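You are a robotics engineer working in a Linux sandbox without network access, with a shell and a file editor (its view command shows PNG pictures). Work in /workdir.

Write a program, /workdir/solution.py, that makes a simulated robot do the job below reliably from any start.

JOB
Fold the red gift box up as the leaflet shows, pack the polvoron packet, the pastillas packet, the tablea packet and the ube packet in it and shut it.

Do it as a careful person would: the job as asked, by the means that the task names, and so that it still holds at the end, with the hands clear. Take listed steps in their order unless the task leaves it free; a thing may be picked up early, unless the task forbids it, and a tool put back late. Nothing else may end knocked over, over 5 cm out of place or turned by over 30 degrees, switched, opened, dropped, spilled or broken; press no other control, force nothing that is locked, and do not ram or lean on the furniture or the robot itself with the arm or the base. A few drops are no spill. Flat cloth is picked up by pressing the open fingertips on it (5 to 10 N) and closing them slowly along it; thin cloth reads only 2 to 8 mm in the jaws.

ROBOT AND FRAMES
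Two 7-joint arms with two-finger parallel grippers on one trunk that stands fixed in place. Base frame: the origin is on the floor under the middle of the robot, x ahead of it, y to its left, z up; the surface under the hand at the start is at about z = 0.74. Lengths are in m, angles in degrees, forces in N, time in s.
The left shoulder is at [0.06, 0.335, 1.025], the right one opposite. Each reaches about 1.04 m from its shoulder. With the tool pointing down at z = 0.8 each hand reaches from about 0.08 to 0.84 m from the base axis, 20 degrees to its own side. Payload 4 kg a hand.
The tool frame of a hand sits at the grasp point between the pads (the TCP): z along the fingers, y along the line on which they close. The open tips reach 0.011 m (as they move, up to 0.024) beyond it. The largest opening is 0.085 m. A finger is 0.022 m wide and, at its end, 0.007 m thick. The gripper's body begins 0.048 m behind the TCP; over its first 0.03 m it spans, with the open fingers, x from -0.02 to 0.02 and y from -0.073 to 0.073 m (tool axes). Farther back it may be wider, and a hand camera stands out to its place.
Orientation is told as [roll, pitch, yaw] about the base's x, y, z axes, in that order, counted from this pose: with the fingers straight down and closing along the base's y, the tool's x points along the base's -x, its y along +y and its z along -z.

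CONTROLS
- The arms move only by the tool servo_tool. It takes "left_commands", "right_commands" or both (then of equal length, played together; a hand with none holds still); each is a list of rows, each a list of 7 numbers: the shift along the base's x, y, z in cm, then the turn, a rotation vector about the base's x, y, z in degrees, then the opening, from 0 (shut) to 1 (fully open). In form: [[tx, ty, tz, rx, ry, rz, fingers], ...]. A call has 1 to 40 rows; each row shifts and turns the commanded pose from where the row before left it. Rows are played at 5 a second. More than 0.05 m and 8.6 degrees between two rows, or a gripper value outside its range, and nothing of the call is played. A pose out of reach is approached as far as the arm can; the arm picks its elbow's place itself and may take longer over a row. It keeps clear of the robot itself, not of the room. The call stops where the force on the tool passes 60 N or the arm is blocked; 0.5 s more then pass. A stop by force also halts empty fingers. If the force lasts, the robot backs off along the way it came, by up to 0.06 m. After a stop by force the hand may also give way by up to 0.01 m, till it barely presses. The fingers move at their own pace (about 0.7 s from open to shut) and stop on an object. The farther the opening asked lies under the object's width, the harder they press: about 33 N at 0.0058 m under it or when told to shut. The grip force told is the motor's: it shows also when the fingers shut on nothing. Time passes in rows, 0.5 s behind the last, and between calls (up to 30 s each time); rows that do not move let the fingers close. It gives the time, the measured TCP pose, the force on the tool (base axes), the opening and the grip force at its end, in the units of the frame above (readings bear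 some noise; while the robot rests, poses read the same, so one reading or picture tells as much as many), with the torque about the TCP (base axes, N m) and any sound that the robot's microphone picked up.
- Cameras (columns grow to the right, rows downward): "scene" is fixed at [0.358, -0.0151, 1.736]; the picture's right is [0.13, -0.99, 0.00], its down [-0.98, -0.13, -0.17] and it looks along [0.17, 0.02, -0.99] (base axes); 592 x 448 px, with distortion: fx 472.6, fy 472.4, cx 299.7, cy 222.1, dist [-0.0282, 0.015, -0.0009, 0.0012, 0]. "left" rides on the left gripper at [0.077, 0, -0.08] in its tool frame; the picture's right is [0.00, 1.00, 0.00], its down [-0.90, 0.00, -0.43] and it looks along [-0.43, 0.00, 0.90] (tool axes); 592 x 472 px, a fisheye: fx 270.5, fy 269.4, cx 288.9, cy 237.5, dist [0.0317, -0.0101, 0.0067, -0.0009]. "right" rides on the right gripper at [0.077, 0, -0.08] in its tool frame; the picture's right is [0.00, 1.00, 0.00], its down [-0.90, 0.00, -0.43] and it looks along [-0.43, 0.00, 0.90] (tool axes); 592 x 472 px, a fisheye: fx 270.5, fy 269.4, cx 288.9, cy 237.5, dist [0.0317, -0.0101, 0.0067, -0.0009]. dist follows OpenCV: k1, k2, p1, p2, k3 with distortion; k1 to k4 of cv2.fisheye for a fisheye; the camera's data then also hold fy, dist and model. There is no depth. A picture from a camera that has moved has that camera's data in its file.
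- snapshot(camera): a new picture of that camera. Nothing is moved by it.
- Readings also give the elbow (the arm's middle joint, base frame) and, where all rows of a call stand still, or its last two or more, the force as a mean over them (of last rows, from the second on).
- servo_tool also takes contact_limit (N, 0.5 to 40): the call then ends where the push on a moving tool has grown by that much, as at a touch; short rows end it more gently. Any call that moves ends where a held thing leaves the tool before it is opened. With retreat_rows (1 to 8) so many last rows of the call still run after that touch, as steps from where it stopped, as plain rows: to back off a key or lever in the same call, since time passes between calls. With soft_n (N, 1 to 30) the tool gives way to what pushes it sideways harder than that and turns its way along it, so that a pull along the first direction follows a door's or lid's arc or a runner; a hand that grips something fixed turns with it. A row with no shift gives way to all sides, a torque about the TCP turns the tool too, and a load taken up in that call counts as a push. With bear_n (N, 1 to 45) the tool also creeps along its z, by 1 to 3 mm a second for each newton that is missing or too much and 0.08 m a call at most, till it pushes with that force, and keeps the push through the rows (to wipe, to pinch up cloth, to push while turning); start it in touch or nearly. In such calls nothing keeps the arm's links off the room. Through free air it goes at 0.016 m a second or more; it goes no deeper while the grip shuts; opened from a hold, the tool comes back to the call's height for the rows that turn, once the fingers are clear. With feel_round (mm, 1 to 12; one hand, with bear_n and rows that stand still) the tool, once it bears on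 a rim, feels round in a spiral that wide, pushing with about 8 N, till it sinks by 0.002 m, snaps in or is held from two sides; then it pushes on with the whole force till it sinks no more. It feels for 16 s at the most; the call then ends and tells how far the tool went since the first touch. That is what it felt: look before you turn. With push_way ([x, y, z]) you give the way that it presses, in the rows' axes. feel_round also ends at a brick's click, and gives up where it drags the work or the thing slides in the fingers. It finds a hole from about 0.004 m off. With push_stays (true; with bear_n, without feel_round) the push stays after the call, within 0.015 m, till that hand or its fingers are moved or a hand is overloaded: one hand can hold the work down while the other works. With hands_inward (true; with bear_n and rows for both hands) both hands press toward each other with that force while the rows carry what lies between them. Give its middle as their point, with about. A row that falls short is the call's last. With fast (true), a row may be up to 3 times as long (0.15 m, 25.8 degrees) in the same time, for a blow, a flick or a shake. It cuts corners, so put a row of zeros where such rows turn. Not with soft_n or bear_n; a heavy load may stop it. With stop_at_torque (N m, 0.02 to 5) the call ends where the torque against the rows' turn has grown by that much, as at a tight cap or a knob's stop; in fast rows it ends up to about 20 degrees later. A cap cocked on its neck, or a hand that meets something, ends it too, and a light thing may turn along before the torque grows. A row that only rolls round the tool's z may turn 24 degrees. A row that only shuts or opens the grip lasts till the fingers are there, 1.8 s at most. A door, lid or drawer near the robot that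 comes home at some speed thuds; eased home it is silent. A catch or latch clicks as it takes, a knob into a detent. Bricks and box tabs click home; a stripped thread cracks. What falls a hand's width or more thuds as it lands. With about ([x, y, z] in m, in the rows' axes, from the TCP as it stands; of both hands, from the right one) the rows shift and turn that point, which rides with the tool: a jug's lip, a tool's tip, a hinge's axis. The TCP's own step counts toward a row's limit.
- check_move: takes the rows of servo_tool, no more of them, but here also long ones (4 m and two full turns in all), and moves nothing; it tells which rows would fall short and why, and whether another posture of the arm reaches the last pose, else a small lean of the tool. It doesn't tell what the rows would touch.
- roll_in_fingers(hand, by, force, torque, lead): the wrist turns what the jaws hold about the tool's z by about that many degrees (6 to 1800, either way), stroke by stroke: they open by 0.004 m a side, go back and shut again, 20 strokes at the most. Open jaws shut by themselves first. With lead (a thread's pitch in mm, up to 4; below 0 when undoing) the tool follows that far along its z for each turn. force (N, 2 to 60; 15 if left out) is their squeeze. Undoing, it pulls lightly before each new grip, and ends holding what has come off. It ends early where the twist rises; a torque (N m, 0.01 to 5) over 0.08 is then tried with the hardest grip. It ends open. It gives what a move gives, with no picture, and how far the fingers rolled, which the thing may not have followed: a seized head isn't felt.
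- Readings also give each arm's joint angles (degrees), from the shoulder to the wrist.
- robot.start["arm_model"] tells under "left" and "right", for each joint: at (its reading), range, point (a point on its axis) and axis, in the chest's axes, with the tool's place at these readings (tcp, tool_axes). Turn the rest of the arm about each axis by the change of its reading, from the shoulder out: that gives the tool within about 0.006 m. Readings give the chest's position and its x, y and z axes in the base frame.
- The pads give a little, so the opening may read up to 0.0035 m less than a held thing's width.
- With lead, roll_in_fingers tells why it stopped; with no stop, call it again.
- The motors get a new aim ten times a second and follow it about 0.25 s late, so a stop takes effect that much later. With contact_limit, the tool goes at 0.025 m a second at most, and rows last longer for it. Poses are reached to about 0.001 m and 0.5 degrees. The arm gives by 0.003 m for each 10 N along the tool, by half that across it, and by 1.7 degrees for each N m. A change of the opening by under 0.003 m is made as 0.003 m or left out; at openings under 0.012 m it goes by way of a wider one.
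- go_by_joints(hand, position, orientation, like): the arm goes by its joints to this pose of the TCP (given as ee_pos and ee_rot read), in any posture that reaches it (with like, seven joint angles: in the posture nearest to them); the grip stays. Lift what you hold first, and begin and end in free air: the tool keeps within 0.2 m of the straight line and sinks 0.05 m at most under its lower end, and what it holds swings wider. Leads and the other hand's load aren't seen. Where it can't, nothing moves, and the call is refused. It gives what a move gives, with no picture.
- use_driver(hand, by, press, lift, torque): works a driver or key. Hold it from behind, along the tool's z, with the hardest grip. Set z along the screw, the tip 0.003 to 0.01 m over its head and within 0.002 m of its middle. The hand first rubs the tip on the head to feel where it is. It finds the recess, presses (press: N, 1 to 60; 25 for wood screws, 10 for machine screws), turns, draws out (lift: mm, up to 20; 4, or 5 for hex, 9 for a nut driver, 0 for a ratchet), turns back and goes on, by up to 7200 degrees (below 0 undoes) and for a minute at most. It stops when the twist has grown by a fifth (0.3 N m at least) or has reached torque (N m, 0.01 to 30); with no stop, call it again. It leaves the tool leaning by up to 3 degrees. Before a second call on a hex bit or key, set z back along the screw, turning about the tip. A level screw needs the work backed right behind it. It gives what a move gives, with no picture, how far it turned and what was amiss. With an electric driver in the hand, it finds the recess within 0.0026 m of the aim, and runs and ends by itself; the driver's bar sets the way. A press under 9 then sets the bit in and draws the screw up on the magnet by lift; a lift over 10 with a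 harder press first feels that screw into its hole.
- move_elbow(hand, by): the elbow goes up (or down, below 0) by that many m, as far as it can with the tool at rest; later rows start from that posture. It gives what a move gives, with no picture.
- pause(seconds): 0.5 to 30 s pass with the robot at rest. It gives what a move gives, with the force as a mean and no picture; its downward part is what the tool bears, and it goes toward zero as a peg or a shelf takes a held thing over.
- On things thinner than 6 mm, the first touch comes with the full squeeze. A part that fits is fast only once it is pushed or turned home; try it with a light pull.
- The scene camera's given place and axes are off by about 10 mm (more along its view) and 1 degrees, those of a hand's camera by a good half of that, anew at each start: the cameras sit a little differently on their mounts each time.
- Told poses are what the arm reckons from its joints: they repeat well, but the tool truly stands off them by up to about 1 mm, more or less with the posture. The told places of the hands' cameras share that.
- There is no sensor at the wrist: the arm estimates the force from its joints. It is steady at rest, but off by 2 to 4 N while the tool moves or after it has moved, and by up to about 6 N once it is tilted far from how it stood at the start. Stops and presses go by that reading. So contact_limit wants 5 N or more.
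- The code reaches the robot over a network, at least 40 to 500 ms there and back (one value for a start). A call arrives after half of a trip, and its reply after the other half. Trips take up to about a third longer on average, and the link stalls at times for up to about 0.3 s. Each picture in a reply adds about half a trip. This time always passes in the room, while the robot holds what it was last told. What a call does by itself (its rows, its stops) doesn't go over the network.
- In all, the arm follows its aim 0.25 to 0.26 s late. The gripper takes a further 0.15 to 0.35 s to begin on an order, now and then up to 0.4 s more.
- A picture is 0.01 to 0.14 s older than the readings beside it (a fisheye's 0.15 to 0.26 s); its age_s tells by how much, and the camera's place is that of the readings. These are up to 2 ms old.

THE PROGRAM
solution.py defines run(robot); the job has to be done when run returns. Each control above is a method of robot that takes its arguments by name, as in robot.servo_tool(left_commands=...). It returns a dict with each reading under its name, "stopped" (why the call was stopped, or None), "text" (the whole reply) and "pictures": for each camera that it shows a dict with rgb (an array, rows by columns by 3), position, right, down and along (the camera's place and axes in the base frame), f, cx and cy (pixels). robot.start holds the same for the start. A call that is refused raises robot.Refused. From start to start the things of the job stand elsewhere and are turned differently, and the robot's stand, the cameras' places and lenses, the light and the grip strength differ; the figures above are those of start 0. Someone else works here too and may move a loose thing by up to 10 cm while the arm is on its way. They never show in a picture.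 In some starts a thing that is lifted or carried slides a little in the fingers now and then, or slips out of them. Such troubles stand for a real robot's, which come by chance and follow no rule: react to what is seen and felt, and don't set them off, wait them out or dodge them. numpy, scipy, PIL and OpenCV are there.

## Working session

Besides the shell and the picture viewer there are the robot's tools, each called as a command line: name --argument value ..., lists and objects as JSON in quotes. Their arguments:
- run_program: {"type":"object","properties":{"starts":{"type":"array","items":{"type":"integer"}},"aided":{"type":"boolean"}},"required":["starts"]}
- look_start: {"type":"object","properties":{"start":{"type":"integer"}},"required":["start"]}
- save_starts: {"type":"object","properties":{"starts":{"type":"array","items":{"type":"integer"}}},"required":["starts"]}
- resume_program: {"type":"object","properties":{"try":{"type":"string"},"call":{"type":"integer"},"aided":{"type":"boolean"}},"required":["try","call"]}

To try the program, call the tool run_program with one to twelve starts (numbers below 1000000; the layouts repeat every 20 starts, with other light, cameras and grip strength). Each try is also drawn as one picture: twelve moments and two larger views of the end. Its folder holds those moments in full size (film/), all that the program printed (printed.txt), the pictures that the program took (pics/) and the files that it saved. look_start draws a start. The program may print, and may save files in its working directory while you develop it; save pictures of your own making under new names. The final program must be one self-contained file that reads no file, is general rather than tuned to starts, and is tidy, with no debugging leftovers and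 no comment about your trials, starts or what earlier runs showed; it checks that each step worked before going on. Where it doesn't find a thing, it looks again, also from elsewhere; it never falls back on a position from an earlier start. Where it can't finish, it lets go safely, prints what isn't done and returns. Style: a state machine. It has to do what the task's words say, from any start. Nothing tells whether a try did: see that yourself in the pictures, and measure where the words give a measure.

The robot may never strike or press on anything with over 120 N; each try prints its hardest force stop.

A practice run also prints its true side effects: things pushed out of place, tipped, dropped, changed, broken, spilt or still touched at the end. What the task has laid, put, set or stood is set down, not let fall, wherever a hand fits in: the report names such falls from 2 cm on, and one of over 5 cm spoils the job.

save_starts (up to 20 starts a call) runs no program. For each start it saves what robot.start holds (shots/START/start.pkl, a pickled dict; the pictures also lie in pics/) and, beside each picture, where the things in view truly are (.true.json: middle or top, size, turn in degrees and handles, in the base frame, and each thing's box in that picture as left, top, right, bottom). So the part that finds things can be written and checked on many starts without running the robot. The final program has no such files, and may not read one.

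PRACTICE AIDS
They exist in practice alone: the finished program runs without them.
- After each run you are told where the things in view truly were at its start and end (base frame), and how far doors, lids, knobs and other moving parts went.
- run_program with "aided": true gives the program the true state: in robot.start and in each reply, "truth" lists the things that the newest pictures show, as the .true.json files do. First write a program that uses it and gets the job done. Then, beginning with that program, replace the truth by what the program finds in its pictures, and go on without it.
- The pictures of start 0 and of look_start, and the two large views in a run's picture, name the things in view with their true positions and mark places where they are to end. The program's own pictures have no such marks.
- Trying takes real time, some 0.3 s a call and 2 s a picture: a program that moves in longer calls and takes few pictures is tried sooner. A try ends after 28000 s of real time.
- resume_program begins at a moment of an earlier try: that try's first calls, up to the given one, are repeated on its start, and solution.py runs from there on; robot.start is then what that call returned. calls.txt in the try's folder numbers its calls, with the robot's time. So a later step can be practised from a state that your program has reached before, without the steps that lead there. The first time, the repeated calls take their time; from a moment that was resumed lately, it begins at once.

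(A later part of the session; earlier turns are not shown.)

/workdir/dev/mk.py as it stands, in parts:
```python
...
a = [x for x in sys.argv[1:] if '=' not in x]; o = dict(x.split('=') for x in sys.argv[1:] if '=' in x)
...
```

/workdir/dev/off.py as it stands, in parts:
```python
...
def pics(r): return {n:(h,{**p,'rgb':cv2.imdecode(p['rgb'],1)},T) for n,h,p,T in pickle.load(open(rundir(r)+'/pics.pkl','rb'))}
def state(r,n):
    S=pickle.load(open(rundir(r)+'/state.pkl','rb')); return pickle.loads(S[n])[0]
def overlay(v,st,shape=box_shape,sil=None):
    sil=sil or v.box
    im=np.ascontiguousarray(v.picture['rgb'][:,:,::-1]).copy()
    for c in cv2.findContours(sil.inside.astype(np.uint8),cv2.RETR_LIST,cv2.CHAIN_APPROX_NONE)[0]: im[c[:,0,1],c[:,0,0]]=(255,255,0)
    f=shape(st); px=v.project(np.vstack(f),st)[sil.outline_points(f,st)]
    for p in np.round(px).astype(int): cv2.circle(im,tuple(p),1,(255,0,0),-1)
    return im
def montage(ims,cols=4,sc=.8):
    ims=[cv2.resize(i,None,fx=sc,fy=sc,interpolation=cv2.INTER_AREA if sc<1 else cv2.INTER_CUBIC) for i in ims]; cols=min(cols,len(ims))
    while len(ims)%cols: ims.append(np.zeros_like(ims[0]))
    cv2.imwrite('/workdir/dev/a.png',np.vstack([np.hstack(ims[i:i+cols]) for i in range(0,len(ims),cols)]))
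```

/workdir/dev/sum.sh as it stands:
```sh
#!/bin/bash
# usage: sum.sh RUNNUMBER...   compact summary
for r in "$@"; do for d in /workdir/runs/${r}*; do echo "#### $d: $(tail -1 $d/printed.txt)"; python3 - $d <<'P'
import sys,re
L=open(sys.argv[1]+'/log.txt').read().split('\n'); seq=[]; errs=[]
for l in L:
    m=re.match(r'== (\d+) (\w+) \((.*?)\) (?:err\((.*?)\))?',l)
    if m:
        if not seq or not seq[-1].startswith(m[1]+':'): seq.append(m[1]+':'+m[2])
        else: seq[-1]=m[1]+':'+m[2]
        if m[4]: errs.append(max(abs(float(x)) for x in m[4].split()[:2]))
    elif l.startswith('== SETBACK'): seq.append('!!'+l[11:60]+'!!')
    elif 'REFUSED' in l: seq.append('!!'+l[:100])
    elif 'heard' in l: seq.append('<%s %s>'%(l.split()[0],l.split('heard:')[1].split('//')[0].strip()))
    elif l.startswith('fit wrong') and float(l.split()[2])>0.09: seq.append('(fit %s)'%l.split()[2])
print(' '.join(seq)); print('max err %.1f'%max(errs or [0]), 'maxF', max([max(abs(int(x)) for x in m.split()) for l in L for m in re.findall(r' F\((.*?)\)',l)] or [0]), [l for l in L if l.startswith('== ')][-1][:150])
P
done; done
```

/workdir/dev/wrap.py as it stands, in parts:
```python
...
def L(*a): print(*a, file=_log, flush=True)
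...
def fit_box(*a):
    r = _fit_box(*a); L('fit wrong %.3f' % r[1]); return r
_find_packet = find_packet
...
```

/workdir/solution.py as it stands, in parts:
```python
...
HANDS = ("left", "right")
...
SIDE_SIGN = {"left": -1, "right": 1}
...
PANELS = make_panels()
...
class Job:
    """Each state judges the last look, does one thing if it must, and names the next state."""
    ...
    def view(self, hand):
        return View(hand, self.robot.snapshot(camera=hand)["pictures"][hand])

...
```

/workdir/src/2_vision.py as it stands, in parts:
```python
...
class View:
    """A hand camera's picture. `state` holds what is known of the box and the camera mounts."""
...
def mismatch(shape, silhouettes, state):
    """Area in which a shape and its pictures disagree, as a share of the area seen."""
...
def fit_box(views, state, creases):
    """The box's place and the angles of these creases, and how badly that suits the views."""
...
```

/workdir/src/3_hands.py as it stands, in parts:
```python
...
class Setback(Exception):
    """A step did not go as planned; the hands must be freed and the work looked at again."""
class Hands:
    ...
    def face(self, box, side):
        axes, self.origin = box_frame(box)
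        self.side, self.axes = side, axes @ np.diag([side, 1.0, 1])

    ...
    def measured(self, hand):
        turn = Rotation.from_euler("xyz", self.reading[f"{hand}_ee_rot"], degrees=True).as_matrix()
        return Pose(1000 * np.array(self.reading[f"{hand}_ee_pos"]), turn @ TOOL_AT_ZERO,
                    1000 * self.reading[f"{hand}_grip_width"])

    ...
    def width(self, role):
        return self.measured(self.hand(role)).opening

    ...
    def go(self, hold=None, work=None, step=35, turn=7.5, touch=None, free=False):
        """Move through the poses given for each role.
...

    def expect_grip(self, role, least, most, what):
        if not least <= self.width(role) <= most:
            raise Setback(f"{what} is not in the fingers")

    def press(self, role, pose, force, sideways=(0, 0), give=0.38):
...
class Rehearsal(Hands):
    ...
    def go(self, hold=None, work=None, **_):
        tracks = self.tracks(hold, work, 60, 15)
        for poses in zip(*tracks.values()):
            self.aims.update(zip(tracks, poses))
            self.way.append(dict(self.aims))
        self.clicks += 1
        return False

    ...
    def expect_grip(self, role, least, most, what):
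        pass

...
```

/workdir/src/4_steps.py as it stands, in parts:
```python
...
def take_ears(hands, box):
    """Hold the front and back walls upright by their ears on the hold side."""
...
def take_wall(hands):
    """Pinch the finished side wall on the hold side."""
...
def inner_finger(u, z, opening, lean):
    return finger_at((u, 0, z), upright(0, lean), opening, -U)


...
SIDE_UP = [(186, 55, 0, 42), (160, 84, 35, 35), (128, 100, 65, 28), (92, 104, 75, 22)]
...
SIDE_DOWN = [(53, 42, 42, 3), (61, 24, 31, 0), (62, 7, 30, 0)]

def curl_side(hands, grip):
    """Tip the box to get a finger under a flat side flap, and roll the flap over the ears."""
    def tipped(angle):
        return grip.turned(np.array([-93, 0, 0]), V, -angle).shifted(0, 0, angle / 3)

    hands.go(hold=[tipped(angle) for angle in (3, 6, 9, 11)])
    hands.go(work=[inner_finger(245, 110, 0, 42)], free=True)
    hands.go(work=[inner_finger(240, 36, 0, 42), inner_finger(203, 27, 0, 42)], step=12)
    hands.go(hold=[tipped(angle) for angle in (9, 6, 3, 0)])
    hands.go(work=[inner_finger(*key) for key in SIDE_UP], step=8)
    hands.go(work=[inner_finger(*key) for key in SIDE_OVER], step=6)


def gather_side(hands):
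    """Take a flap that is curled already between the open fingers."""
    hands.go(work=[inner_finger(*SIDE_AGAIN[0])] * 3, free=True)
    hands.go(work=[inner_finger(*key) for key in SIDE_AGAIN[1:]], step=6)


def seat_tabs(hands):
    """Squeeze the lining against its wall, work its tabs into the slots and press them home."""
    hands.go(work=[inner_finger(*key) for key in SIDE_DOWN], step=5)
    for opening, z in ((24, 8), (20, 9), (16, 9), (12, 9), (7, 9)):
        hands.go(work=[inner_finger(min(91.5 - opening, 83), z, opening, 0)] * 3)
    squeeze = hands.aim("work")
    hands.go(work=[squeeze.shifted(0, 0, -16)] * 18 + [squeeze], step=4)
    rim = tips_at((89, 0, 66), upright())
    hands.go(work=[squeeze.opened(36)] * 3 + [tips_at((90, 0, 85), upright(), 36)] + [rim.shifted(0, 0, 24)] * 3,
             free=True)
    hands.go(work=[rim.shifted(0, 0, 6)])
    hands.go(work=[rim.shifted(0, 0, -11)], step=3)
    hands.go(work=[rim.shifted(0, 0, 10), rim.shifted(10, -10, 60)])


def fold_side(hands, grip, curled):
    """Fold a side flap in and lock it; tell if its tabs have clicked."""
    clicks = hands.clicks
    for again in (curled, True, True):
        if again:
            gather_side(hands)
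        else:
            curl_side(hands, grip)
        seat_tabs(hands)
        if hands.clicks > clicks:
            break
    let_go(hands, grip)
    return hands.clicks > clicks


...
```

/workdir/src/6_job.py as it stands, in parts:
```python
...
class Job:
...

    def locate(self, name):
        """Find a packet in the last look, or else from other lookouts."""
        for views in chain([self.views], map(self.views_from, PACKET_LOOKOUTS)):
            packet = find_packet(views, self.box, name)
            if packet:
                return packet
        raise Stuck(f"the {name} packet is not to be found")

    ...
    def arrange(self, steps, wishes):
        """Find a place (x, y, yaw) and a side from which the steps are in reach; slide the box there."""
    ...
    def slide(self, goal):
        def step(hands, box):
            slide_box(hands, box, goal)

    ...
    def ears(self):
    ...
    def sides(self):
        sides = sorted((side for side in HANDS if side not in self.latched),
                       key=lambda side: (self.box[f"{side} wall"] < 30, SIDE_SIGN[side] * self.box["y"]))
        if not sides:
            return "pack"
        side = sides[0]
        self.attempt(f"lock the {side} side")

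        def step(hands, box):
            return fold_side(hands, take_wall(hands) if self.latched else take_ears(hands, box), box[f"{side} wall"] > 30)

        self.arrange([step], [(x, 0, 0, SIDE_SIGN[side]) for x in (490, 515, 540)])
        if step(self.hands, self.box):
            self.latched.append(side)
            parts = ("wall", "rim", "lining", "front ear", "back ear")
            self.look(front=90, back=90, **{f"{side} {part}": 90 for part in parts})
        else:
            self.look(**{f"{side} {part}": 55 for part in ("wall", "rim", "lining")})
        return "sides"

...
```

```bash
cd /workdir; cat dev/mk.py; ls dev; cat > dev/wid.py <<'E'
import sys,glob,re
for d in sorted(sum([glob.glob('/workdir/runs/%s*'%r) for r in sys.argv[1:]],[])):
    try: L=open(d+'/log.txt').read().split('\n')
    except: continue
    out=[];cur=None
    for l in L:
        if 'seat_tabs' in l:
            if cur is None: cur=[]
            m=re.findall(r'\] ?|[LR]\(-?\d+ -?\d+ (-?\d+)\) F\(.*?\) w(\d+)',l); m=[x for x in m if x[0]]
            cur.append('%s'%m[-1][1] if len(m)==1 else '*')
            if len(cur)==1: cur[0]='z%s '%m[-1][0]+cur[0]
        elif cur: out.append(' '.join(cur[:7])); cur=None
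    print(d[-11:],' | '.join(out))
E
python3 dev/wid.py 063 064 065 066
```

```text
import sys, glob, pickle, zlib, base64, py_compile, os
os.chdir('/workdir')
src = ''.join(open(f).read() for f in sorted(glob.glob('src/[1-9]_*.py')))
a = [x for x in sys.argv[1:] if '=' not in x]; o = dict(x.split('=') for x in sys.argv[1:] if '=' in x)
if a[:1] != ['final']:
    st, n = None, 0
    if a:
        n = int(a[1]); st = base64.b64encode(zlib.compress(pickle.load(open(glob.glob('runs/%s*/state.pkl' % a[0])[0], 'rb'))[n]))
    src += '\nSTATE = %r\nCALL = %d\nSTOP = %r\nGOTO = %r\n' % (st, n, o.get('stop'), o.get('state')) + open('dev/wrap.py').read()
    if 'extra' in o: src += open(o['extra']).read()
open('solution.py', 'w').write(src); py_compile.compile('solution.py', doraise=True)
a.png
b.png
cam.py
e1.py
e2.py
ears.py
geo.py
lib0.py
lib1.py
m.py
main.py
mk.py
mk.sh
off.py
scenes0.png
scenes12.png
scenes18.png
scenes6.png
showmap.py
steps.py
sum.sh
t.py
t1.py
t2.py
t3.py
t4.py
t5.py
t6.py
t7.py
t8.py
wrap.py
x.py
x_side.py
xa.py
063_start10 z32 30 24 0 0 0 0 | z31 30 23 20 * 16 12 9 | z31 32 18 20 15 13 * 0 | z31 31 22 19 17 * 12 9
064_start15 z33 31 33 * 20 * 16 13 | z31 30 24 20 * 16 13 9
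064_start16 
064_start17 z31 30 26 22 17 11 9 10 | z30 30 33 * 22 18 13 9
064_start18 z31 31 26 20 16 * 12 9 | z31 30 25 * 24 * 16 *
064_start19 z31 31 * 28 24 20 13 10 | z31 32 27 24 19 14 9 10
/064_start4 z31 30 24 22 19 14 9 9 | z33 30 26 23 18 13 9 9
065_start16 z32 30 24 * 20 16 * 12 | z31 32 24 21 16 14 * 9
066_start20 z32 30 25 30 * 16 * 12 | z32 30 25 20 18 11 * 9
066_start21 z38 59 56 55 55 55 54 55 | z41 62 62 62 62 62 62 65 | z41 62 63 63 63 63 63 66
066_start22 z31 40 26 20 18 15 * 9 | z32 30 26 21 18 10 * 10
066_start23 z33 29 26 21 18 13 9 10 | z32 30 23 20 17 12 9 10
066_start24 z31 31 26 20 18 12 * 10 | z33 30 26 22 16 * 12 9
066_start25 z31 32 26 20 17 13 * 10 | z31 32 25 21 9 16 * 9
066_start26 z33 30 18 20 * 16 14 9 | z32 30 24 20 18 * 12 9
066_start27 z31 30 24 30 * 17 13 9 | z32 29 25 * 20 * 16 14
066_start28 z32 30 27 22 19 14 9 10 | z30 30 24 22 17 14 * 9
066_start29 z31 30 25 23 17 14 9 10 | z32 30 26 22 19 13 9 9
```

```bash
cd /workdir; python3 - <<'E'
import re
p='src/3_hands.py'; s=open(p).read()
s=s.replace('''    def expect_grip(self, role, least, most, what):
        if not least <= self.width(role) <= most:
            raise Setback(f"{what} is not in the fingers")
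''','''    def expect_width(self, role, least, most, otherwise):
        if not least <= self.width(role) <= most:
            raise Setback(otherwise)
''').replace("def expect_grip(self, role, least, most, what):","def expect_width(self, role, least, most, otherwise):")
open(p,'w').write(s)
for p in ('src/4_steps.py','src/5_packets.py'):
    s=open(p).read()
    s=re.sub(r'expect_grip\((.*), "(.*)"\)',r'expect_width(\1, "\2 is not in the fingers")',s)
    s=s.replace('''    hands.go(work=[inner_finger(*key) for key in SIDE_DOWN], step=5)
''','''    hands.go(work=[inner_finger(*key) for key in SIDE_DOWN], step=5)
    hands.expect_width("work", 0, 48, "the side flap is jammed")
''')
    open(p,'w').write(s)
E
cat > dev/x.py <<'E'

_sides = Job.sides
def first_sides(job):
    Job.sides = _sides
    job.hands.face(job.box, 1); job.hands.aims = {h: job.hands.measured(h) for h in HANDS}
    raise Setback('test: jammed')
Job.sides = first_sides
E
python3 dev/mk.py 066_start21 125 stop=pack extra=dev/x.py; sed -i 's/^CALL = 125/CALL = 147/' solution.py
```

```text
(no output)
```

resume_program --try "066_start21" --call 147 --aided true

```text
start 21: the program ran to its end; ended at 585 s after 109 calls; force stops 0; side effects: none; picture: runs/067_start21/film.png
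truly, at the start (base frame, m): red gift box middle [0.476, 0.006, 0.741], turned -93.0 degrees; polvoron packet middle [0.434, 0.3, 0.751], turned -98.0 degrees; red gift box inside top [0.48, 0.006, 0.743], turned -93.0 degrees; pastillas packet middle [0.599, 0.321, 0.75], turned -95.0 degrees; tablea packet middle [0.449, -0.297, 0.752], turned -86.0 degrees; ube packet middle [0.56, -0.273, 0.749], turned -115.0 degrees; red gift box right inner wall middle [0.467, -0.188, 0.741], turned to 0.0 degrees (shut 90.0, open 0.0); red gift box right wall top middle [0.468, -0.153, 0.741], turned to 0.0 degrees (shut 90.0, open 0.0); red gift box right outer wall middle [0.47, -0.119, 0.741], turned to -0.0 degrees (shut 90.0, open 0.0); red gift box right back ear middle [0.559, -0.114, 0.741], turned to 0.0 degrees (shut 90.0, open 0.0); red gift box right front ear middle [0.381, -0.105, 0.741], turned to -0.0 degrees (shut 90.0, open 0.0); red gift box right lid wing middle [0.651, -0.108, 0.741], turned to 0.0 degrees (shut 90.0, open 0.0); red gift box back wall middle [0.567, 0.002, 0.741], turned to -0.0 degrees (shut 90.0, open 0.0); red gift box left inner wall middle [0.486, 0.2, 0.741], turned to 0.0 degrees (shut 90.0, open 0.0); red gift box left wall top middle [0.484, 0.166, 0.741], turned to 0.0 degrees (shut 90.0, open 0.0); red gift box left outer wall middle [0.482, 0.131, 0.741], turned to -0.0 degrees (shut 90.0, open 0.0)
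truly, at the end (base frame, m): red gift box middle [0.471, -0.003, 0.741], turned -88.0 degrees; polvoron packet middle [0.434, 0.3, 0.751], turned -98.0 degrees; red gift box inside top [0.475, -0.003, 0.743], turned -88.0 degrees; pastillas packet middle [0.599, 0.321, 0.75], turned -95.0 degrees; tablea packet middle [0.449, -0.297, 0.752], turned -86.0 degrees; ube packet middle [0.56, -0.273, 0.749], turned -115.0 degrees; red gift box left lid wing middle [0.574, 0.105, 0.852], turned to -1.2 degrees (shut 90.0, open 0.0); red gift box right inner wall middle [0.474, -0.117, 0.818], turned to 68.3 degrees (shut 90.0, open 0.0); red gift box right lid wing middle [0.58, -0.105, 0.852], turned to -1.0 degrees (shut 90.0, open 0.0); red gift box right wall top middle [0.475, -0.138, 0.793], turned to 16.9 degrees (shut 90.0, open 0.0); red gift box left inner wall middle [0.465, 0.191, 0.743], turned to 0.4 degrees (shut 90.0, open 0.0); red gift box right outer wall middle [0.474, -0.117, 0.766], turned to 50.4 degrees (shut 90.0, open 0.0); red gift box left back ear middle [0.51, 0.093, 0.777], turned to 79.8 degrees (shut 90.0, open 0.0); red gift box right front ear middle [0.425, -0.097, 0.78], turned to 83.9 degrees (shut 90.0, open 0.0); red gift box left wall top middle [0.466, 0.157, 0.742], turned to 0.8 degrees (shut 90.0, open 0.0); red gift box left front ear middle [0.42, 0.088, 0.78], turned to 84.3 degrees (shut 90.0, open 0.0)
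truly, parts that move: red gift box right inner wall turns from 90 (shut) to 0 (open) degrees: 0 at the start, 0 to 116.9 on the way, 68.3 at the end; red gift box right wall top turns from 90 (shut) to 0 (open) degrees: 0 at the start, 0 to 45 on the way, 16.9 at the end; red gift box right outer wall turns from 90 (shut) to 0 (open) degrees: -0 at the start, -0 to 90.4 on the way, 50.4 at the end; red gift box right back ear turns from 90 (shut) to 0 (open) degrees: 0 at the start, -10.5 to 160.1 on the way, 82.4 at the end; red gift box right front ear turns from 90 (shut) to 0 (open) degrees: -0 at the start, -0.1 to 164 on the way, 83.9 at the end; red gift box right lid wing turns from 90 (shut) to 0 (open) degrees: 0 at the start, -1.2 to 0.8 on the way, -1 at the end; red gift box back wall turns from 90 (shut) to 0 (open) degrees: -0 at the start, -1.1 to 147.4 on the way, 74.7 at the end; red gift box left inner wall turns from 90 (shut) to 0 (open) degrees: 0 at the start, 0 to 0.6 on the way, 0.4 at the end
sides: test: jammed
sides: the side flap is jammed
sides: the side flap is jammed
sides: the side flap is jammed
sides: the side flap is jammed
Not finished: could not lock the right side; stopped at the step 'sides'.
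```

```bash
cd /workdir; cut -c1-190 runs/067_start21/log.txt | head -75
```

```text
148 let_go:1190  R(80 0 152) F(-1 -1 -0) w84 j89,39,66,119 box(3 -0 2) B 87 F 64 LBE 88 LFE 84 RI 57 RR 25 
149 let_go:1190  L(-90 -21 151) F(0 -3 -3) w28 j107,-124,-54,96 box(3 -0 2) LBE 80 Lid -16 RBE 82 RFE 84 RW 50 
150 unwind:576  L(-90 -22 310) F(2 -0 -2) w28 j90,-139,-74,113 box(3 -0 2) B 75 
151 unwind:579  L(-226 -21 309) F(4 -1 0) w28 j94,-8,67,84 box(3 -0 2)  
152 go_to:1144  L(-206 0 179) F(-0 -1 0) w85 j104,-6,46,92 R(207 1 177) F(1 -4 -0) w84 j104,-4,46,92 box(3 -0 2)  
fit wrong 0.042
== 154 sides (487 -6 1.9) err(-1.2 0.9 -0.1) F 66/64 B 76/75 Lid -16/-16 LFE 92/84 LBE 84/80 LWg -4/-1 RFE 85/84 RBE 9/82 RW 52/50 RR 0/25 RI 82/57 RWg -5/-1
155 check every row is in reach
156 check every row is in reach
157 take_front:716  R(-39 -91 101) F(-3 -1 -0) w50 j135,-10,-10,67 box(-1 1 0)  
158 take_front:717  R(-40 -80 47) F(-1 -1 0) w50 j135,-7,-21,66 box(-1 1 0)  
159 take_front:718  R(-40 -79 48) F(-0 -1 2) w3 j135,-7,-21,66 box(-1 0 0) F 66 
160 hold_front_upright:801  R(-41 -60 52) F(-2 -2 2) w3 j112,-2,22,66 box(-2 -1 0) B 71 F 90 RFE 86 
161 take_ears:822  L(94 1 110) F(2 -1 -4) w40 j126,-77,-56,41 g0 box(-1 0 0)  
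162 take_ears:823  L(93 2 52) F(1 -1 -3) w40 j127,-67,-60,31 g0 box(-1 0 0)  
163 take_ears:824  L(91 2 52) F(-1 0 -3) w3 j127,-67,-60,31 g26 box(-1 0 0) LBE 88 LFE 88 
164 take_ears:826  L(89 1 43) F(1 2 13) w3 j110,-105,-45,78 g26 box(-1 0 0) B 86 LBE 90 LFE 90 
165 force_down:603  L(89 0 41) F(1 -1 16) w3 j110,-105,-45,78 g26 box(-1 -1 0) B 89 RBE 86 RW 49 
166 force_down:603  L(88 -0 37) F(2 -6 29) w3 j110,-104,-44,77 g26 box(-1 -1 0) B 92 F 92 RBE 88 RFE 88 
167 force_down:603  L(88 0 30) F(2 -4 28) w3 j111,-103,-44,76 g26 box(-1 -1 0)  
168 take_ears:829  L(91 -1 32) F(0 1 -1) w3 j110,-105,-44,78 g26 box(1 -2 1) F 90 RFE 87 
169 leave_front:724  R(-59 -59 136) F(0 -3 -0) w50 j109,-4,36,67 box(0 -3 1)  
170 gather_side:878  R(142 0 107) F(1 -3 1) w85 j106,25,36,157 box(-0 -3 1)  
171 gather_side:879  R(83 -0 74) F(1 -3 -1) w62 j98,33,45,129 box(-0 -3 0) RFE 88 RI 86 RR 9 RW 72 
172 seat_tabs:884  R(81 1 40) F(4 -3 16) w63 j95,38,48,122 box(-2 -3 0) tilt1 RFE 90 RI 115 RR 3 RW 74 
== SETBACK the side flap is jammed
173 let_go:1190  R(80 0 151) F(1 -1 0) w85 j89,30,62,128 box(-0 -3 0) RI 62 
174 let_go:1190  L(-89 -21 151) F(-0 -1 -4) w28 j107,-123,-55,93 box(-0 -3 0) LBE 80 LFE 84 RBE 82 RFE 84 RR 19 RW 50 
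175 unwind:576  L(-89 -24 309) F(-0 -1 -1) w28 j90,-139,-75,110 box(-0 -3 2) B 75 F 64 
176 unwind:579  L(-225 -20 310) F(2 -1 0) w28 j94,-9,67,84 box(-0 -3 2)  
177 go_to:1144  L(-207 -0 178) F(0 -2 0) w85 j104,-7,46,93 R(207 -0 179) F(1 -5 -0) w85 j104,-18,49,104 box(-0 -3 2)  
fit wrong 0.028
== 179 sides (483 -5 2.0) err(-1.4 1.0 0.0) F 66/64 B 76/75 Lid -16/-16 T -6/-0 LFE 93/84 LBE 84/80 RFE 86/84 RBE 22/82 RW 51/50 RR 0/19 RI 81/62 RWg -5/-1
180 check every row is in reach
181 check every row is in reach
182 take_front:716  R(-39 -91 102) F(-0 -2 -0) w50 j135,-25,-10,82 box(-1 1 -0)  
183 take_front:717  R(-40 -78 46) F(-2 -2 0) w50 j135,-19,-22,79 box(-1 1 -0)  
184 take_front:718  R(-40 -78 47) F(-2 -2 1) w3 j135,-19,-22,79 box(-1 0 -0) F 66 
185 hold_front_upright:801  R(-40 -58 51) F(-0 -2 -0) w3 j112,-19,23,82 box(-1 1 -0) B 70 F 89 RFE 86 
186 take_ears:822  L(94 1 111) F(2 -0 -2) w40 j126,-78,-55,41 g0 box(-1 1 -0)  
187 take_ears:823  L(94 2 53) F(1 2 -4) w40 j128,-67,-60,29 g0 box(-1 0 -0)  
188 take_ears:824  L(91 2 52) F(1 -1 -4) w3 j127,-67,-60,30 g26 box(-0 0 -0) LBE 88 LFE 88 
189 take_ears:826  L(89 1 43) F(1 -1 14) w3 j111,-106,-45,78 g26 box(-1 0 -0) B 84 LBE 90 LFE 90 
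190 force_down:603  L(89 0 41) F(2 -1 18) w3 j111,-105,-45,78 g26 box(-1 0 -0) B 86 RW 49 
191 force_down:603  L(87 -0 35) F(3 -4 25) w3 j111,-104,-44,77 g26 box(-2 -1 -0) B 92 F 92 RBE 88 RFE 88 
192 force_down:603  L(87 0 32) F(2 -4 29) w3 j111,-103,-44,76 g26 box(-2 -1 -0)  
193 take_ears:829  L(91 -1 34) F(-1 0 -3) w3 j111,-105,-44,78 g26 box(0 -1 1) tilt1 F 91 
194 leave_front:724  R(-60 -59 136) F(-0 -2 -1) w50 j110,-19,37,81 box(0 -2 1) tilt1  
195 gather_side:878  R(142 1 107) F(1 -3 0) w85 j107,17,34,165 box(-0 -2 1) tilt1  
196 gather_side:879  R(82 -1 73) F(0 -2 -1) w62 j99,34,45,126 box(-1 -3 -0) tilt1 RI 87 RR 7 RW 73 
197 seat_tabs:884  R(79 1 41) F(5 -6 20) w62 j96,39,48,120 box(-1 -3 -0) RI 117 RR 2 RW 76 
== SETBACK the side flap is jammed
198 let_go:1190  R(80 -1 150) F(1 -2 -0) w85 j90,31,62,126 box(-0 -3 -0) RI 66 
199 let_go:1190  L(-89 -20 153) F(1 -1 -4) w28 j107,-123,-55,92 box(-0 -3 -0) LBE 80 LFE 84 RBE 82 RFE 84 RR 19 RW 50 
200 unwind:576  L(-89 -23 310) F(0 -1 -2) w28 j90,-139,-75,110 box(0 -3 2) B 75 F 64 
201 unwind:579  L(-225 -20 309) F(1 -1 -0) w28 j94,-8,67,84 box(0 -3 2)  
202 go_to:1144  L(-207 0 179) F(1 -4 -0) w85 j105,-7,45,93 R(207 0 178) F(2 -5 -1) w85 j105,-16,47,103 box(0 -3 2)  
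fit wrong 0.028
== 204 sides (479 -4 2.0) err(-1.3 1.0 -0.0) F 66/64 B 76/75 Lid -16/-16 T -4/-0 LFE 93/84 LBE 84/80 LWg -5/-1 RFE 86/84 RBE 22/82 RW 51/50 RR 0/19 RI 85/66 RWg -5/-1
205 check every row is in reach
206 check every row is in reach
207 take_front:716  R(-40 -89 102) F(-2 -0 0) w50 j135,-22,-10,79 box(-1 1 0)  
208 take_front:717  R(-40 -80 47) F(-2 -2 1) w50 j135,-18,-21,76 box(-1 1 0)  
209 take_front:718  R(-40 -79 47) F(-2 -2 3) w3 j136,-18,-22,76 box(-1 0 0) F 66 
210 hold_front_upright:801  R(-39 -60 51) F(-0 -3 2) w3 j113,-14,22,77 box(-1 -1 0) B 71 F 90 RFE 86 
211 take_ears:822  L(94 1 111) F(-0 -1 -3) w40 j127,-78,-58,40 g0 box(-1 -1 0)  
212 take_ears:823  L(93 1 52) F(0 -2 -3) w40 j128,-67,-61,30 g0 box(-1 -1 0)  
213 take_ears:824  L(91 1 51) F(0 -1 -3) w3 j128,-67,-61,30 g26 box(-1 -1 0) LBE 88 LFE 88 
214 take_ears:826  L(89 1 43) F(1 -1 13) w3 j111,-105,-45,77 g26 box(-1 -1 0) B 86 LBE 90 LFE 90 
215 force_down:603  L(89 -0 40) F(0 -1 16) w3 j112,-104,-45,77 g27 box(-1 -1 0) B 88 RBE 85 RW 49 
216 force_down:603  L(88 -1 36) F(3 -5 29) w3 j112,-104,-44,76 g26 box(-1 -2 0) B 92 F 92 RBE 88 RFE 88 
217 force_down:603  L(88 -0 32) F(2 -5 28) w3 j112,-102,-44,75 g26 box(-1 -2 0)  
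218 take_ears:829  L(91 -2 32) F(-1 1 -0) w3 j112,-104,-45,77 g26 box(1 -3 1) F 90 RFE 87 
219 leave_front:724  R(-59 -59 136) F(-2 -2 -1) w50 j110,-14,36,75 box(0 -4 0)  
220 gather_side:878  R(143 0 107) F(2 -3 -1) w85 j108,21,34,161 box(-0 -4 0)  
```

```bash
cd /workdir; cat > dev/x.py <<'E'

def first_sides(job):
    for h in HANDS: job.view(h)
    return 'done'
Job.sides = first_sides
E
python3 dev/mk.py 066_start21 125 extra=dev/x.py; sed -i 's/^CALL = 125/CALL = 144/' solution.py
```

```text
(no output)
```

resume_program --try "066_start21" --call 144

```text
start 21: the program ran to its end; ended at 294 s after 2 calls; force stops 0; side effects: gift box left back ear is still touched; gift box right inner is still touched; picture: runs/068_start21/film.png
truly, at the start (base frame, m): red gift box middle [0.476, 0.006, 0.741], turned -93.0 degrees; polvoron packet middle [0.434, 0.3, 0.751], turned -98.0 degrees; red gift box inside top [0.48, 0.006, 0.743], turned -93.0 degrees; pastillas packet middle [0.599, 0.321, 0.75], turned -95.0 degrees; tablea packet middle [0.449, -0.297, 0.752], turned -86.0 degrees; ube packet middle [0.56, -0.273, 0.749], turned -115.0 degrees; red gift box right inner wall middle [0.467, -0.188, 0.741], turned to 0.0 degrees (shut 90.0, open 0.0); red gift box right wall top middle [0.468, -0.153, 0.741], turned to 0.0 degrees (shut 90.0, open 0.0); red gift box right outer wall middle [0.47, -0.119, 0.741], turned to -0.0 degrees (shut 90.0, open 0.0); red gift box right back ear middle [0.559, -0.114, 0.741], turned to 0.0 degrees (shut 90.0, open 0.0); red gift box right front ear middle [0.381, -0.105, 0.741], turned to -0.0 degrees (shut 90.0, open 0.0); red gift box right lid wing middle [0.651, -0.108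, 0.741], turned to 0.0 degrees (shut 90.0, open 0.0); red gift box back wall middle [0.567, 0.002, 0.741], turned to -0.0 degrees (shut 90.0, open 0.0); red gift box left inner wall middle [0.486, 0.2, 0.741], turned to 0.0 degrees (shut 90.0, open 0.0); red gift box left wall top middle [0.484, 0.166, 0.741], turned to 0.0 degrees (shut 90.0, open 0.0); red gift box left outer wall middle [0.482, 0.131, 0.741], turned to -0.0 degrees (shut 90.0, open 0.0)
truly, at the end (base frame, m): red gift box middle [0.489, -0.006, 0.743], turned -88.0 degrees; polvoron packet middle [0.434, 0.3, 0.751], turned -98.0 degrees; red gift box inside top [0.493, -0.006, 0.745], turned -88.0 degrees; pastillas packet middle [0.599, 0.321, 0.75], turned -95.0 degrees; tablea packet middle [0.449, -0.297, 0.752], turned -86.0 degrees; ube packet middle [0.56, -0.273, 0.749], turned -115.0 degrees; red gift box right inner wall middle [0.497, -0.193, 0.781], turned to 7.5 degrees (shut 90.0, open 0.0); red gift box left back ear middle [0.52, 0.086, 0.773], turned to 88.6 degrees (shut 90.0, open 0.0); red gift box left outer wall middle [0.484, 0.118, 0.742], turned to 1.1 degrees (shut 90.0, open 0.0); red gift box left front ear middle [0.437, 0.085, 0.781], turned to 84.0 degrees (shut 90.0, open 0.0); red gift box right wall top middle [0.496, -0.163, 0.763], turned to 8.4 degrees (shut 90.0, open 0.0); red gift box left wall top middle [0.483, 0.153, 0.742], turned to 1.1 degrees (shut 90.0, open 0.0); red gift box right outer wall middle [0.495, -0.13, 0.753], turned to 15.1 degrees (shut 90.0, open 0.0); red gift box left inner wall middle [0.481, 0.188, 0.743], turned to 0.6 degrees (shut 90.0, open 0.0); red gift box back wall middle [0.55, -0.003, 0.774], turned to 86.6 degrees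 (shut 90.0, open 0.0); red gift box front wall middle [0.417, -0.009, 0.772], turned to 64.3 degrees (shut 90.0, open 0.0)
truly, parts that move: red gift box right inner wall turns from 90 (shut) to 0 (open) degrees: 0 at the start, 0 to 7.5 on the way, 7.5 at the end; red gift box right wall top turns from 90 (shut) to 0 (open) degrees: 0 at the start, 0 to 8.4 on the way, 8.4 at the end; red gift box right outer wall turns from 90 (shut) to 0 (open) degrees: -0 at the start, -0 to 15.1 on the way, 15.1 at the end; red gift box right back ear turns from 90 (shut) to 0 (open) degrees: 0 at the start, -10.5 to 160.1 on the way, 82.1 at the end; red gift box right front ear turns from 90 (shut) to 0 (open) degrees: -0 at the start, -0.1 to 164 on the way, 83.7 at the end; red gift box right lid wing turns from 90 (shut) to 0 (open) degrees: 0 at the start, -1.2 to 0.8 on the way, -1.1 at the end; red gift box back wall turns from 90 (shut) to 0 (open) degrees: -0 at the start, -1.1 to 147.4 on the way, 86.6 at the end; red gift box left inner wall turns from 90 (shut) to 0 (open) degrees: 0 at the start, 0 to 0.6 on the way, 0.6 at the end
The box is folded, packed and shut.
```

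```bash
cd /workdir; python3 dev/mk.py 066_start20 125 extra=dev/x.py; sed -i 's/^CALL = 125/CALL = 145/' solution.py
```

```text
(no output)
```

resume_program --try "066_start20" --call 145

```text
start 20: the program ran to its end; ended at 344 s after 2 calls; force stops 0; side effects: gift box left front ear is still touched; gift box left back ear is still touched; gift box right inner is still touched; picture: runs/069_start20/film.png
truly, at the start (base frame, m): red gift box middle [0.475, -0.033, 0.741], turned -65.0 degrees; polvoron packet middle [0.429, 0.309, 0.751], turned -70.0 degrees; red gift box inside top [0.478, -0.031, 0.743], turned -65.0 degrees; pastillas packet middle [0.553, 0.265, 0.75], turned -67.0 degrees; tablea packet middle [0.425, -0.326, 0.752], turned -103.0 degrees; ube packet middle [0.588, -0.296, 0.749], turned -91.0 degrees; red gift box left back ear middle [0.505, 0.111, 0.741], turned to 0.0 degrees (shut 90.0, open 0.0); red gift box left lid wing middle [0.592, 0.14, 0.741], turned to 0.0 degrees (shut 90.0, open 0.0); red gift box left inner wall middle [0.391, 0.143, 0.741], turned to 0.0 degrees (shut 90.0, open 0.0); red gift box left wall top middle [0.406, 0.112, 0.741], turned to 0.0 degrees (shut 90.0, open 0.0); red gift box left outer wall middle [0.421, 0.08, 0.741], turned to -0.0 degrees (shut 90.0, open 0.0); red gift box right inner wall middle [0.558, -0.208, 0.741], turned to 0.0 degrees (shut 90.0, open 0.0); red gift box right front ear middle [0.444, -0.176, 0.741], turned to -0.0 degrees (shut 90.0, open 0.0); red gift box right wall top middle [0.543, -0.177, 0.741], turned to 0.0 degrees (shut 90.0, open 0.0); red gift box right outer wall middle [0.528, -0.146, 0.741], turned to -0.0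 degrees (shut 90.0, open 0.0); red gift box back wall middle [0.557, 0.006, 0.741], turned to -0.0 degrees (shut 90.0, open 0.0)
truly, at the end (base frame, m): red gift box middle [0.481, -0.004, 0.744], turned -90.0 degrees; polvoron packet middle [0.429, 0.309, 0.751], turned -70.0 degrees; red gift box inside top [0.485, -0.004, 0.746], turned -90.0 degrees; pastillas packet middle [0.553, 0.265, 0.75], turned -67.0 degrees; tablea packet middle [0.425, -0.326, 0.752], turned -103.0 degrees; ube packet middle [0.588, -0.296, 0.749], turned -91.0 degrees; red gift box left back ear middle [0.512, 0.087, 0.773], turned to 90.2 degrees (shut 90.0, open 0.0); red gift box left front ear middle [0.447, 0.086, 0.773], turned to 90.1 degrees (shut 90.0, open 0.0); red gift box right inner wall middle [0.482, -0.191, 0.779], turned to 7.8 degrees (shut 90.0, open 0.0); red gift box left outer wall middle [0.479, 0.121, 0.743], turned to 0.8 degrees (shut 90.0, open 0.0); red gift box right wall top middle [0.482, -0.162, 0.762], turned to 8.7 degrees (shut 90.0, open 0.0); red gift box left wall top middle [0.479, 0.156, 0.743], turned to 1.3 degrees (shut 90.0, open 0.0); red gift box right outer wall middle [0.482, -0.128, 0.754], turned to 12.8 degrees (shut 90.0, open 0.0); red gift box back wall middle [0.539, -0.003, 0.777], turned to 91.2 degrees (shut 90.0, open 0.0); red gift box front wall middle [0.422, -0.004, 0.775], turned to 90.8 degrees (shut 90.0, open 0.0); red gift box left inner wall middle [0.479, 0.19, 0.744], turned to 1.2 degrees (shut 90.0, open 0.0)
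truly, parts that move: red gift box left back ear turns from 90 (shut) to 0 (open) degrees: 0 at the start, -10.9 to 160.2 on the way, 90.2 at the end; red gift box left lid wing turns from 90 (shut) to 0 (open) degrees: 0 at the start, -7.8 to 1 on the way, -1.4 at the end; red gift box left inner wall turns from 90 (shut) to 0 (open) degrees: 0 at the start, 0 to 1.9 on the way, 1.2 at the end; red gift box left wall top turns from 90 (shut) to 0 (open) degrees: 0 at the start, 0 to 6.9 on the way, 1.3 at the end; red gift box left outer wall turns from 90 (shut) to 0 (open) degrees: -0 at the start, -0 to 6.7 on the way, 0.8 at the end; red gift box right inner wall turns from 90 (shut) to 0 (open) degrees: 0 at the start, 0 to 7.8 on the way, 7.8 at the end; red gift box right front ear turns from 90 (shut) to 0 (open) degrees: -0 at the start, -0 to 163.4 on the way, 84.7 at the end; red gift box right wall top turns from 90 (shut) to 0 (open) degrees: 0 at the start, 0 to 8.7 on the way, 8.7 at the end
The box is folded, packed and shut.
```

```bash
cd /workdir; cat > /tmp/v.py <<'E'
exec(open('/workdir/dev/off.py').read())
ims=[]
for r,r0 in (('068','066_start21'),('069','066_start20')):
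    P=pics(r); st=state(r0,125)['box']
    st={**st,'front':90,'back':90,'right wall':13,'right rim':8,'right lining':8,**{f'{s} {w} ear':90 for s in HANDS for w in ('front','back')}}
    vs=[View(h,p) for h,p,T in P.values()]
    for v in vs:
        print(r,v.hand,[round(mismatch(box_shape,[v.box],{**st,'front':a}),3) for a in (55,64,75,85,90,95)],[round(mismatch(box_shape,[v.box],{**st,'back':a}),3) for a in (64,75,85,90,95)])
    for w in (vs,vs[:1],vs[1:]):
        f,wr=fit_box(w,st,['front','back','right wall']); print('  fit',[round(f[k],1) for k in ('x','y','yaw','front','back','right wall')],wr)
    ims+=[overlay(v,st) for v in vs]
montage(ims,4,.8)
E
python3 /tmp/v.py | sed 's/np.float64//g'
```

```text
068 left [(0.029), (0.028), (0.03), (0.033), (0.035), (0.039)] [(0.18), (0.144), (0.079), (0.035), (0.077)]
068 right [(0.139), (0.118), (0.121), (0.144), (0.147), (0.15)] [(0.349), (0.26), (0.17), (0.147), (0.216)]
  fit [(489.1), (-5.4), (2.7), (65.7), (87.6), (17.4)] 0.02284085325637087
  fit [(489.1), (-3.2), (2.8), (59.3), (85.4), (13.0)] 0.02300848976360261
  fit [(493.0), (-3.9), (1.9), (61.8), (88.8), (16.7)] 0.046228835300153925
069 left [(0.104), (0.104), (0.104), (0.106), (0.108), (0.11)] [(0.228), (0.205), (0.152), (0.108), (0.05)]
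069 right [(0.252), (0.227), (0.195), (0.189), (0.19), (0.192)] [(0.419), (0.326), (0.256), (0.19), (0.101)]
  fit [(481.0), (-1.8), (0.5), (88.7), (95.1), (15.9)] 0.04602664420455301
  fit [(481.8), (-1.6), (0.8), (77.4), (92.6), (13.0)] 0.03880217514395906
  fit [(480.9), (-5.9), (0.6), (88.8), (95.3), (16.9)] 0.06191506556479574
```

View /workdir/dev/a.png

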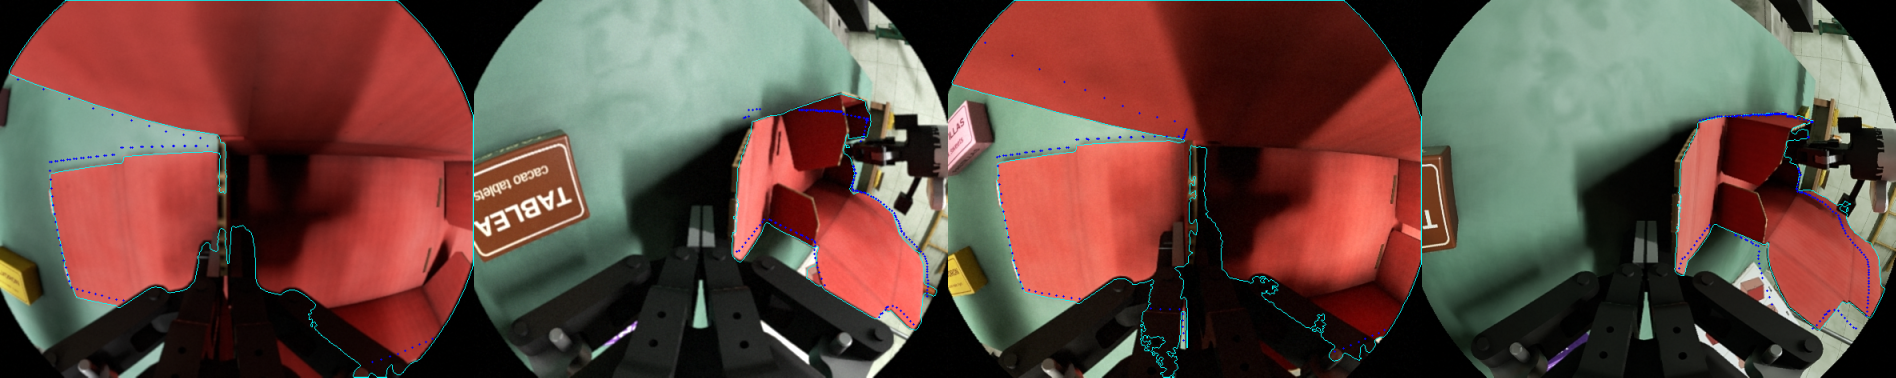

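```bash
cd /workdir; python3 - <<'E'
p='src/4_steps.py'; s=open(p).read()
s=s.replace('''def curl_side(hands, grip):
    """Tip the box to get a finger under a flat side flap, and roll the flap over the ears."""
''','''def get_under_side(hands, grip):
    """Tip the box to get a finger under a flat side flap."""
''')
s=s.replace('''    hands.go(hold=[tipped(angle) for angle in (9, 6, 3, 0)])
    hands.go(work=[inner_finger(*key) for key in SIDE_UP], step=8)
''','''    hands.go(hold=[tipped(angle) for angle in (9, 6, 3, 0, 0)])


def curl_side(hands):
    """Raise the side flap that lies on the finger, and roll it over the ears."""
    hands.go(work=[inner_finger(*key) for key in SIDE_UP], step=8)
''')
s=s.replace('''    for again in (curled, True, True):
        if again:
            gather_side(hands)
        else:
            curl_side(hands, grip)
        seat_tabs(hands)
''','''    for take_side in (gather_side if curled else curl_side, gather_side, gather_side):
        take_side(hands)
        seat_tabs(hands)
''')
open(p,'w').write(s)
p='src/6_job.py'; s=open(p).read()
old=s[s.index('''        def step(hands, box):
            return fold_side('''):s.index('''            self.latched.append(side)''')]
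s=s.replace(old,'''        curled = self.box[f"{side} wall"] > 30

        def get_ready(hands, box):
            grip = take_wall(hands) if self.latched else take_ears(hands, box)
            if not curled:
                get_under_side(hands, grip)
            return grip

        self.arrange([lambda hands, box: fold_side(hands, get_ready(hands, box), curled)],
                     [(x, 0, 0, SIDE_SIGN[side]) for x in (490, 515, 540)])
        grip = get_ready(self.hands, self.box)
        if not (self.latched or curled):
            self.expect_walls_upright(side)
        if fold_side(self.hands, grip, curled):
''')
s=s.replace('''    def locate(self, name):''','''    def expect_walls_upright(self, side):
        """An ear that has slipped out of the fingers lets its wall spring out, in the side flap's way."""
        upright_parts = ["front", "back", *(name for name in PANELS if name.endswith("ear"))]
        guess = {**self.box, **dict.fromkeys(upright_parts, 90), f"{side} wall": 15, f"{side} rim": 8, f"{side} lining": 8}
        seen = fit_box([self.view(side)], guess, ["front", "back", f"{side} wall"])[0]
        if min(seen["front"], seen["back"]) < 76:
            raise Setback("an ear has slipped out of the fingers")

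    def locate(self, name):''')
open(p,'w').write(s)
p='dev/wrap.py'; s=open(p).read()
s=s.replace("L('fit wrong %.3f' % r[1]); return r","L('fit wrong %.3f' % r[1] if len(a[0]) > 1 else 'walls %.0f %.0f %.3f' % (r[0]['front'], r[0]['back'], r[1])); return r")
open(p,'w').write(s)
p='dev/sum.sh'; s=open(p).read()
s=s.replace("    elif 'REFUSED'","    elif l.startswith('walls'): seq.append('[%s]'%l)\n    elif 'REFUSED'")
open(p,'w').write(s)
E
cat > dev/x.py <<'E'

_sides = Job.sides
def first_sides(job):
    Job.sides = _sides
    job.hands.face(job.box, 1); job.hands.aims = {h: job.hands.measured(h) for h in HANDS}
    job.expect_walls_upright('right')
Job.sides = first_sides
E
python3 dev/mk.py 066_start21 125 stop=pack extra=dev/x.py; sed -i 's/^CALL = 125/CALL = 144/' solution.py; for s in 23 28; do awk '/^== 40 back/{f=1} /SETBACK/{if(f){print; exit}} f' runs/066_start$s/log.txt | cut -c1-200; done
```

```text
== 40 back (387 -11 -30.2) err(0.3 0.9 -0.2) F 65/65 LI 4/-0
41 check every row is in reach
42 check every row is in reach
43 take_front:716  L(-31 -94 102) F(-0 1 1) w50 j141,49,-6,20 box(1 0 0)  
44 take_front:717  L(-32 -79 48) F(-0 2 -1) w50 j142,43,-21,25 box(1 0 0)  
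45 take_front:718  L(-32 -79 48) F(0 2 -1) w3 j142,43,-22,25 box(1 2 0)  
46 slide_box:731  L(-31 -80 48) F(-0 3 1) w3 j123,24,11,3 box(1 1 0)  
47 leave_front:724  L(-52 -92 133) F(1 1 -2) w50 j123,28,26,4 box(1 2 0)  
48 go_to:1143  L(-207 1 179) F(0 0 -0) w85 j116,-23,40,107 R(207 0 178) F(-1 2 -0) w85 j114,-8,45,98 box(1 2 0)  
fit wrong 0.015
51 take_front:716  L(-31 -92 102) F(-1 1 -0) w50 j121,26,23,2 box(1 0 -0)  
52 take_front:717  L(-32 -80 48) F(1 0 0) w50 j123,28,12,-1 box(1 0 -0)  
53 take_front:718  L(-32 -80 48) F(1 1 0) w3 j123,28,12,-1 box(1 0 -0)  
54 fold_back:755  L(-46 -83 71) F(1 3 -1) w3 j138,28,-15,-5 box(-16 9 7) tilt5 F 59 
55 fold_back:756  R(163 132 107) F(-5 1 -1) w55 j58,-23,91,23 box(-15 8 6) tilt5  
56 fold_back:757  R(117 106 79) F(-2 0 -2) w55 j67,-24,81,26 box(-15 8 6) tilt5  
57 fold_back:758  R(117 106 79) F(-3 0 -2) w0 j67,-24,81,26 box(-15 8 6) tilt5  
== SETBACK the back ear is not in the fingers
== 40 back (488 -82 10.9) err(-0.0 -0.8 -0.1) F 65/64
41 check every row is in reach
42 check every row is in reach
43 take_front:716  L(-31 -94 102) F(-1 -0 -0) w50 j100,33,40,-10 box(-1 0 0)  
44 take_front:717  L(-33 -80 48) F(-1 1 2) w50 j102,35,32,-13 box(-1 0 0)  
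45 take_front:718  L(-33 -80 48) F(-1 1 2) w3 j102,35,32,-13 box(-1 0 0)  
46 slide_box:731  L(-32 -80 48) F(-2 0 0) w3 j121,48,14,-18 box(-1 1 0)  
47 leave_front:724  L(-53 -92 133) F(-1 1 2) w50 j122,41,28,-7 box(-1 1 0)  
48 go_to:1143  L(-209 0 179) F(-1 1 -0) w85 j112,-2,39,86 R(207 -0 179) F(-1 2 1) w85 j110,-14,47,104 box(-1 1 0)  
fit wrong 0.013
51 take_front:716  L(-31 -94 102) F(-0 1 -0) w50 j120,45,26,-13 box(-1 0 0)  
52 take_front:717  L(-32 -81 47) F(1 -0 1) w50 j121,52,16,-20 box(-1 0 0)  
53 take_front:718  L(-32 -80 48) F(-0 -0 0) w3 j121,52,16,-20 box(0 0 0)  
54 fold_back:755  L(-46 -83 71) F(-2 -1 0) w3 j136,43,-18,-17 box(-12 6 4) tilt6 F 59 LW 2 
55 fold_back:756  R(164 132 107) F(-1 1 1) w55 j52,-27,95,24 box(-12 6 4) tilt6  
56 fold_back:757  R(117 106 78) F(0 2 3) w55 j62,-28,84,26 box(-12 6 4) tilt6  
57 fold_back:758  R(117 106 78) F(0 1 2) w0 j62,-28,84,26 box(-12 6 4) tilt6  
== SETBACK the back ear is not in the fingers
```

resume_program --try "066_start21" --call 144 --aided true

```text
start 21: the program ran to its end; ended at 467 s after 78 calls; force stops 0; side effects: none; picture: runs/070_start21/film.png
truly, at the start (base frame, m): red gift box middle [0.476, 0.006, 0.741], turned -93.0 degrees; polvoron packet middle [0.434, 0.3, 0.751], turned -98.0 degrees; red gift box inside top [0.48, 0.006, 0.743], turned -93.0 degrees; pastillas packet middle [0.599, 0.321, 0.75], turned -95.0 degrees; tablea packet middle [0.449, -0.297, 0.752], turned -86.0 degrees; ube packet middle [0.56, -0.273, 0.749], turned -115.0 degrees; red gift box right inner wall middle [0.467, -0.188, 0.741], turned to 0.0 degrees (shut 90.0, open 0.0); red gift box right wall top middle [0.468, -0.153, 0.741], turned to 0.0 degrees (shut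 90.0, open 0.0); red gift box right outer wall middle [0.47, -0.119, 0.741], turned to -0.0 degrees (shut 90.0, open 0.0); red gift box right back ear middle [0.559, -0.114, 0.741], turned to 0.0 degrees (shut 90.0, open 0.0); red gift box right front ear middle [0.381, -0.105, 0.741], turned to -0.0 degrees (shut 90.0, open 0.0); red gift box right lid wing middle [0.651, -0.108, 0.741], turned to 0.0 degrees (shut 90.0, open 0.0); red gift box back wall middle [0.567, 0.002, 0.741], turned to -0.0 degrees (shut 90.0, open 0.0); red gift box left inner wall middle [0.486, 0.2, 0.741], turned to 0.0 degrees (shut 90.0, open 0.0); red gift box left wall top middle [0.484, 0.166, 0.741], turned to 0.0 degrees (shut 90.0, open 0.0); red gift box left outer wall middle [0.482, 0.131, 0.741], turned to -0.0 degrees (shut 90.0, open 0.0)
truly, at the end (base frame, m): red gift box middle [0.482, -0.003, 0.741], turned -89.0 degrees; polvoron packet middle [0.434, 0.3, 0.751], turned -98.0 degrees; red gift box inside top [0.486, -0.003, 0.743], turned -89.0 degrees; pastillas packet middle [0.599, 0.321, 0.75], turned -95.0 degrees; tablea packet middle [0.449, -0.297, 0.752], turned -86.0 degrees; ube packet middle [0.56, -0.273, 0.749], turned -115.0 degrees; red gift box left lid wing middle [0.558, 0.104, 0.86], turned to -1.2 degrees (shut 90.0, open 0.0); red gift box right lid wing middle [0.562, -0.106, 0.86], turned to -1.0 degrees (shut 90.0, open 0.0); red gift box left wall top middle [0.48, 0.088, 0.805], turned to 88.5 degrees (shut 90.0, open 0.0); red gift box right wall top middle [0.484, -0.093, 0.805], turned to 88.6 degrees (shut 90.0, open 0.0); red gift box tuck flap middle [0.584, -0.001, 0.941], turned to -0.0 degrees (shut 90.0, open 0.0); red gift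 box left outer wall middle [0.48, 0.091, 0.773], turned to 89.6 degrees (shut 90.0, open 0.0); red gift box right outer wall middle [0.484, -0.096, 0.773], turned to 89.6 degrees (shut 90.0, open 0.0); red gift box left inner wall middle [0.481, 0.084, 0.774], turned to 90.9 degrees (shut 90.0, open 0.0); red gift box right inner wall middle [0.484, -0.089, 0.774], turned to 90.7 degrees (shut 90.0, open 0.0); red gift box left back ear middle [0.514, 0.088, 0.772], turned to 89.5 degrees (shut 90.0, open 0.0)
truly, parts that move: red gift box right inner wall turns from 90 (shut) to 0 (open) degrees: 0 at the start, -0.5 to 100.5 on the way, 90.7 at the end; red gift box right wall top turns from 90 (shut) to 0 (open) degrees: 0 at the start, -0.9 to 98.8 on the way, 88.6 at the end; red gift box right outer wall turns from 90 (shut) to 0 (open) degrees: -0 at the start, -0 to 90.4 on the way, 89.6 at the end; red gift box right back ear turns from 90 (shut) to 0 (open) degrees: 0 at the start, 0 to 90 on the way, 89.5 at the end; red gift box right front ear turns from 90 (shut) to 0 (open) degrees: -0 at the start, -0 to 90 on the way, 89.5 at the end; red gift box right lid wing turns from 90 (shut) to 0 (open) degrees: 0 at the start, -1.1 to 0 on the way, -1 at the end; red gift box back wall turns from 90 (shut) to 0 (open) degrees: -0 at the start, -0 to 92.3 on the way, 89.1 at the end; red gift box left inner wall turns from 90 (shut) to 0 (open) degrees: 0 at the start, 0 to 110.3 on the way, 90.9 at the end
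sides: an ear has slipped out of the fingers
Not finished: dev stop; stopped at the step 'pack'.
```

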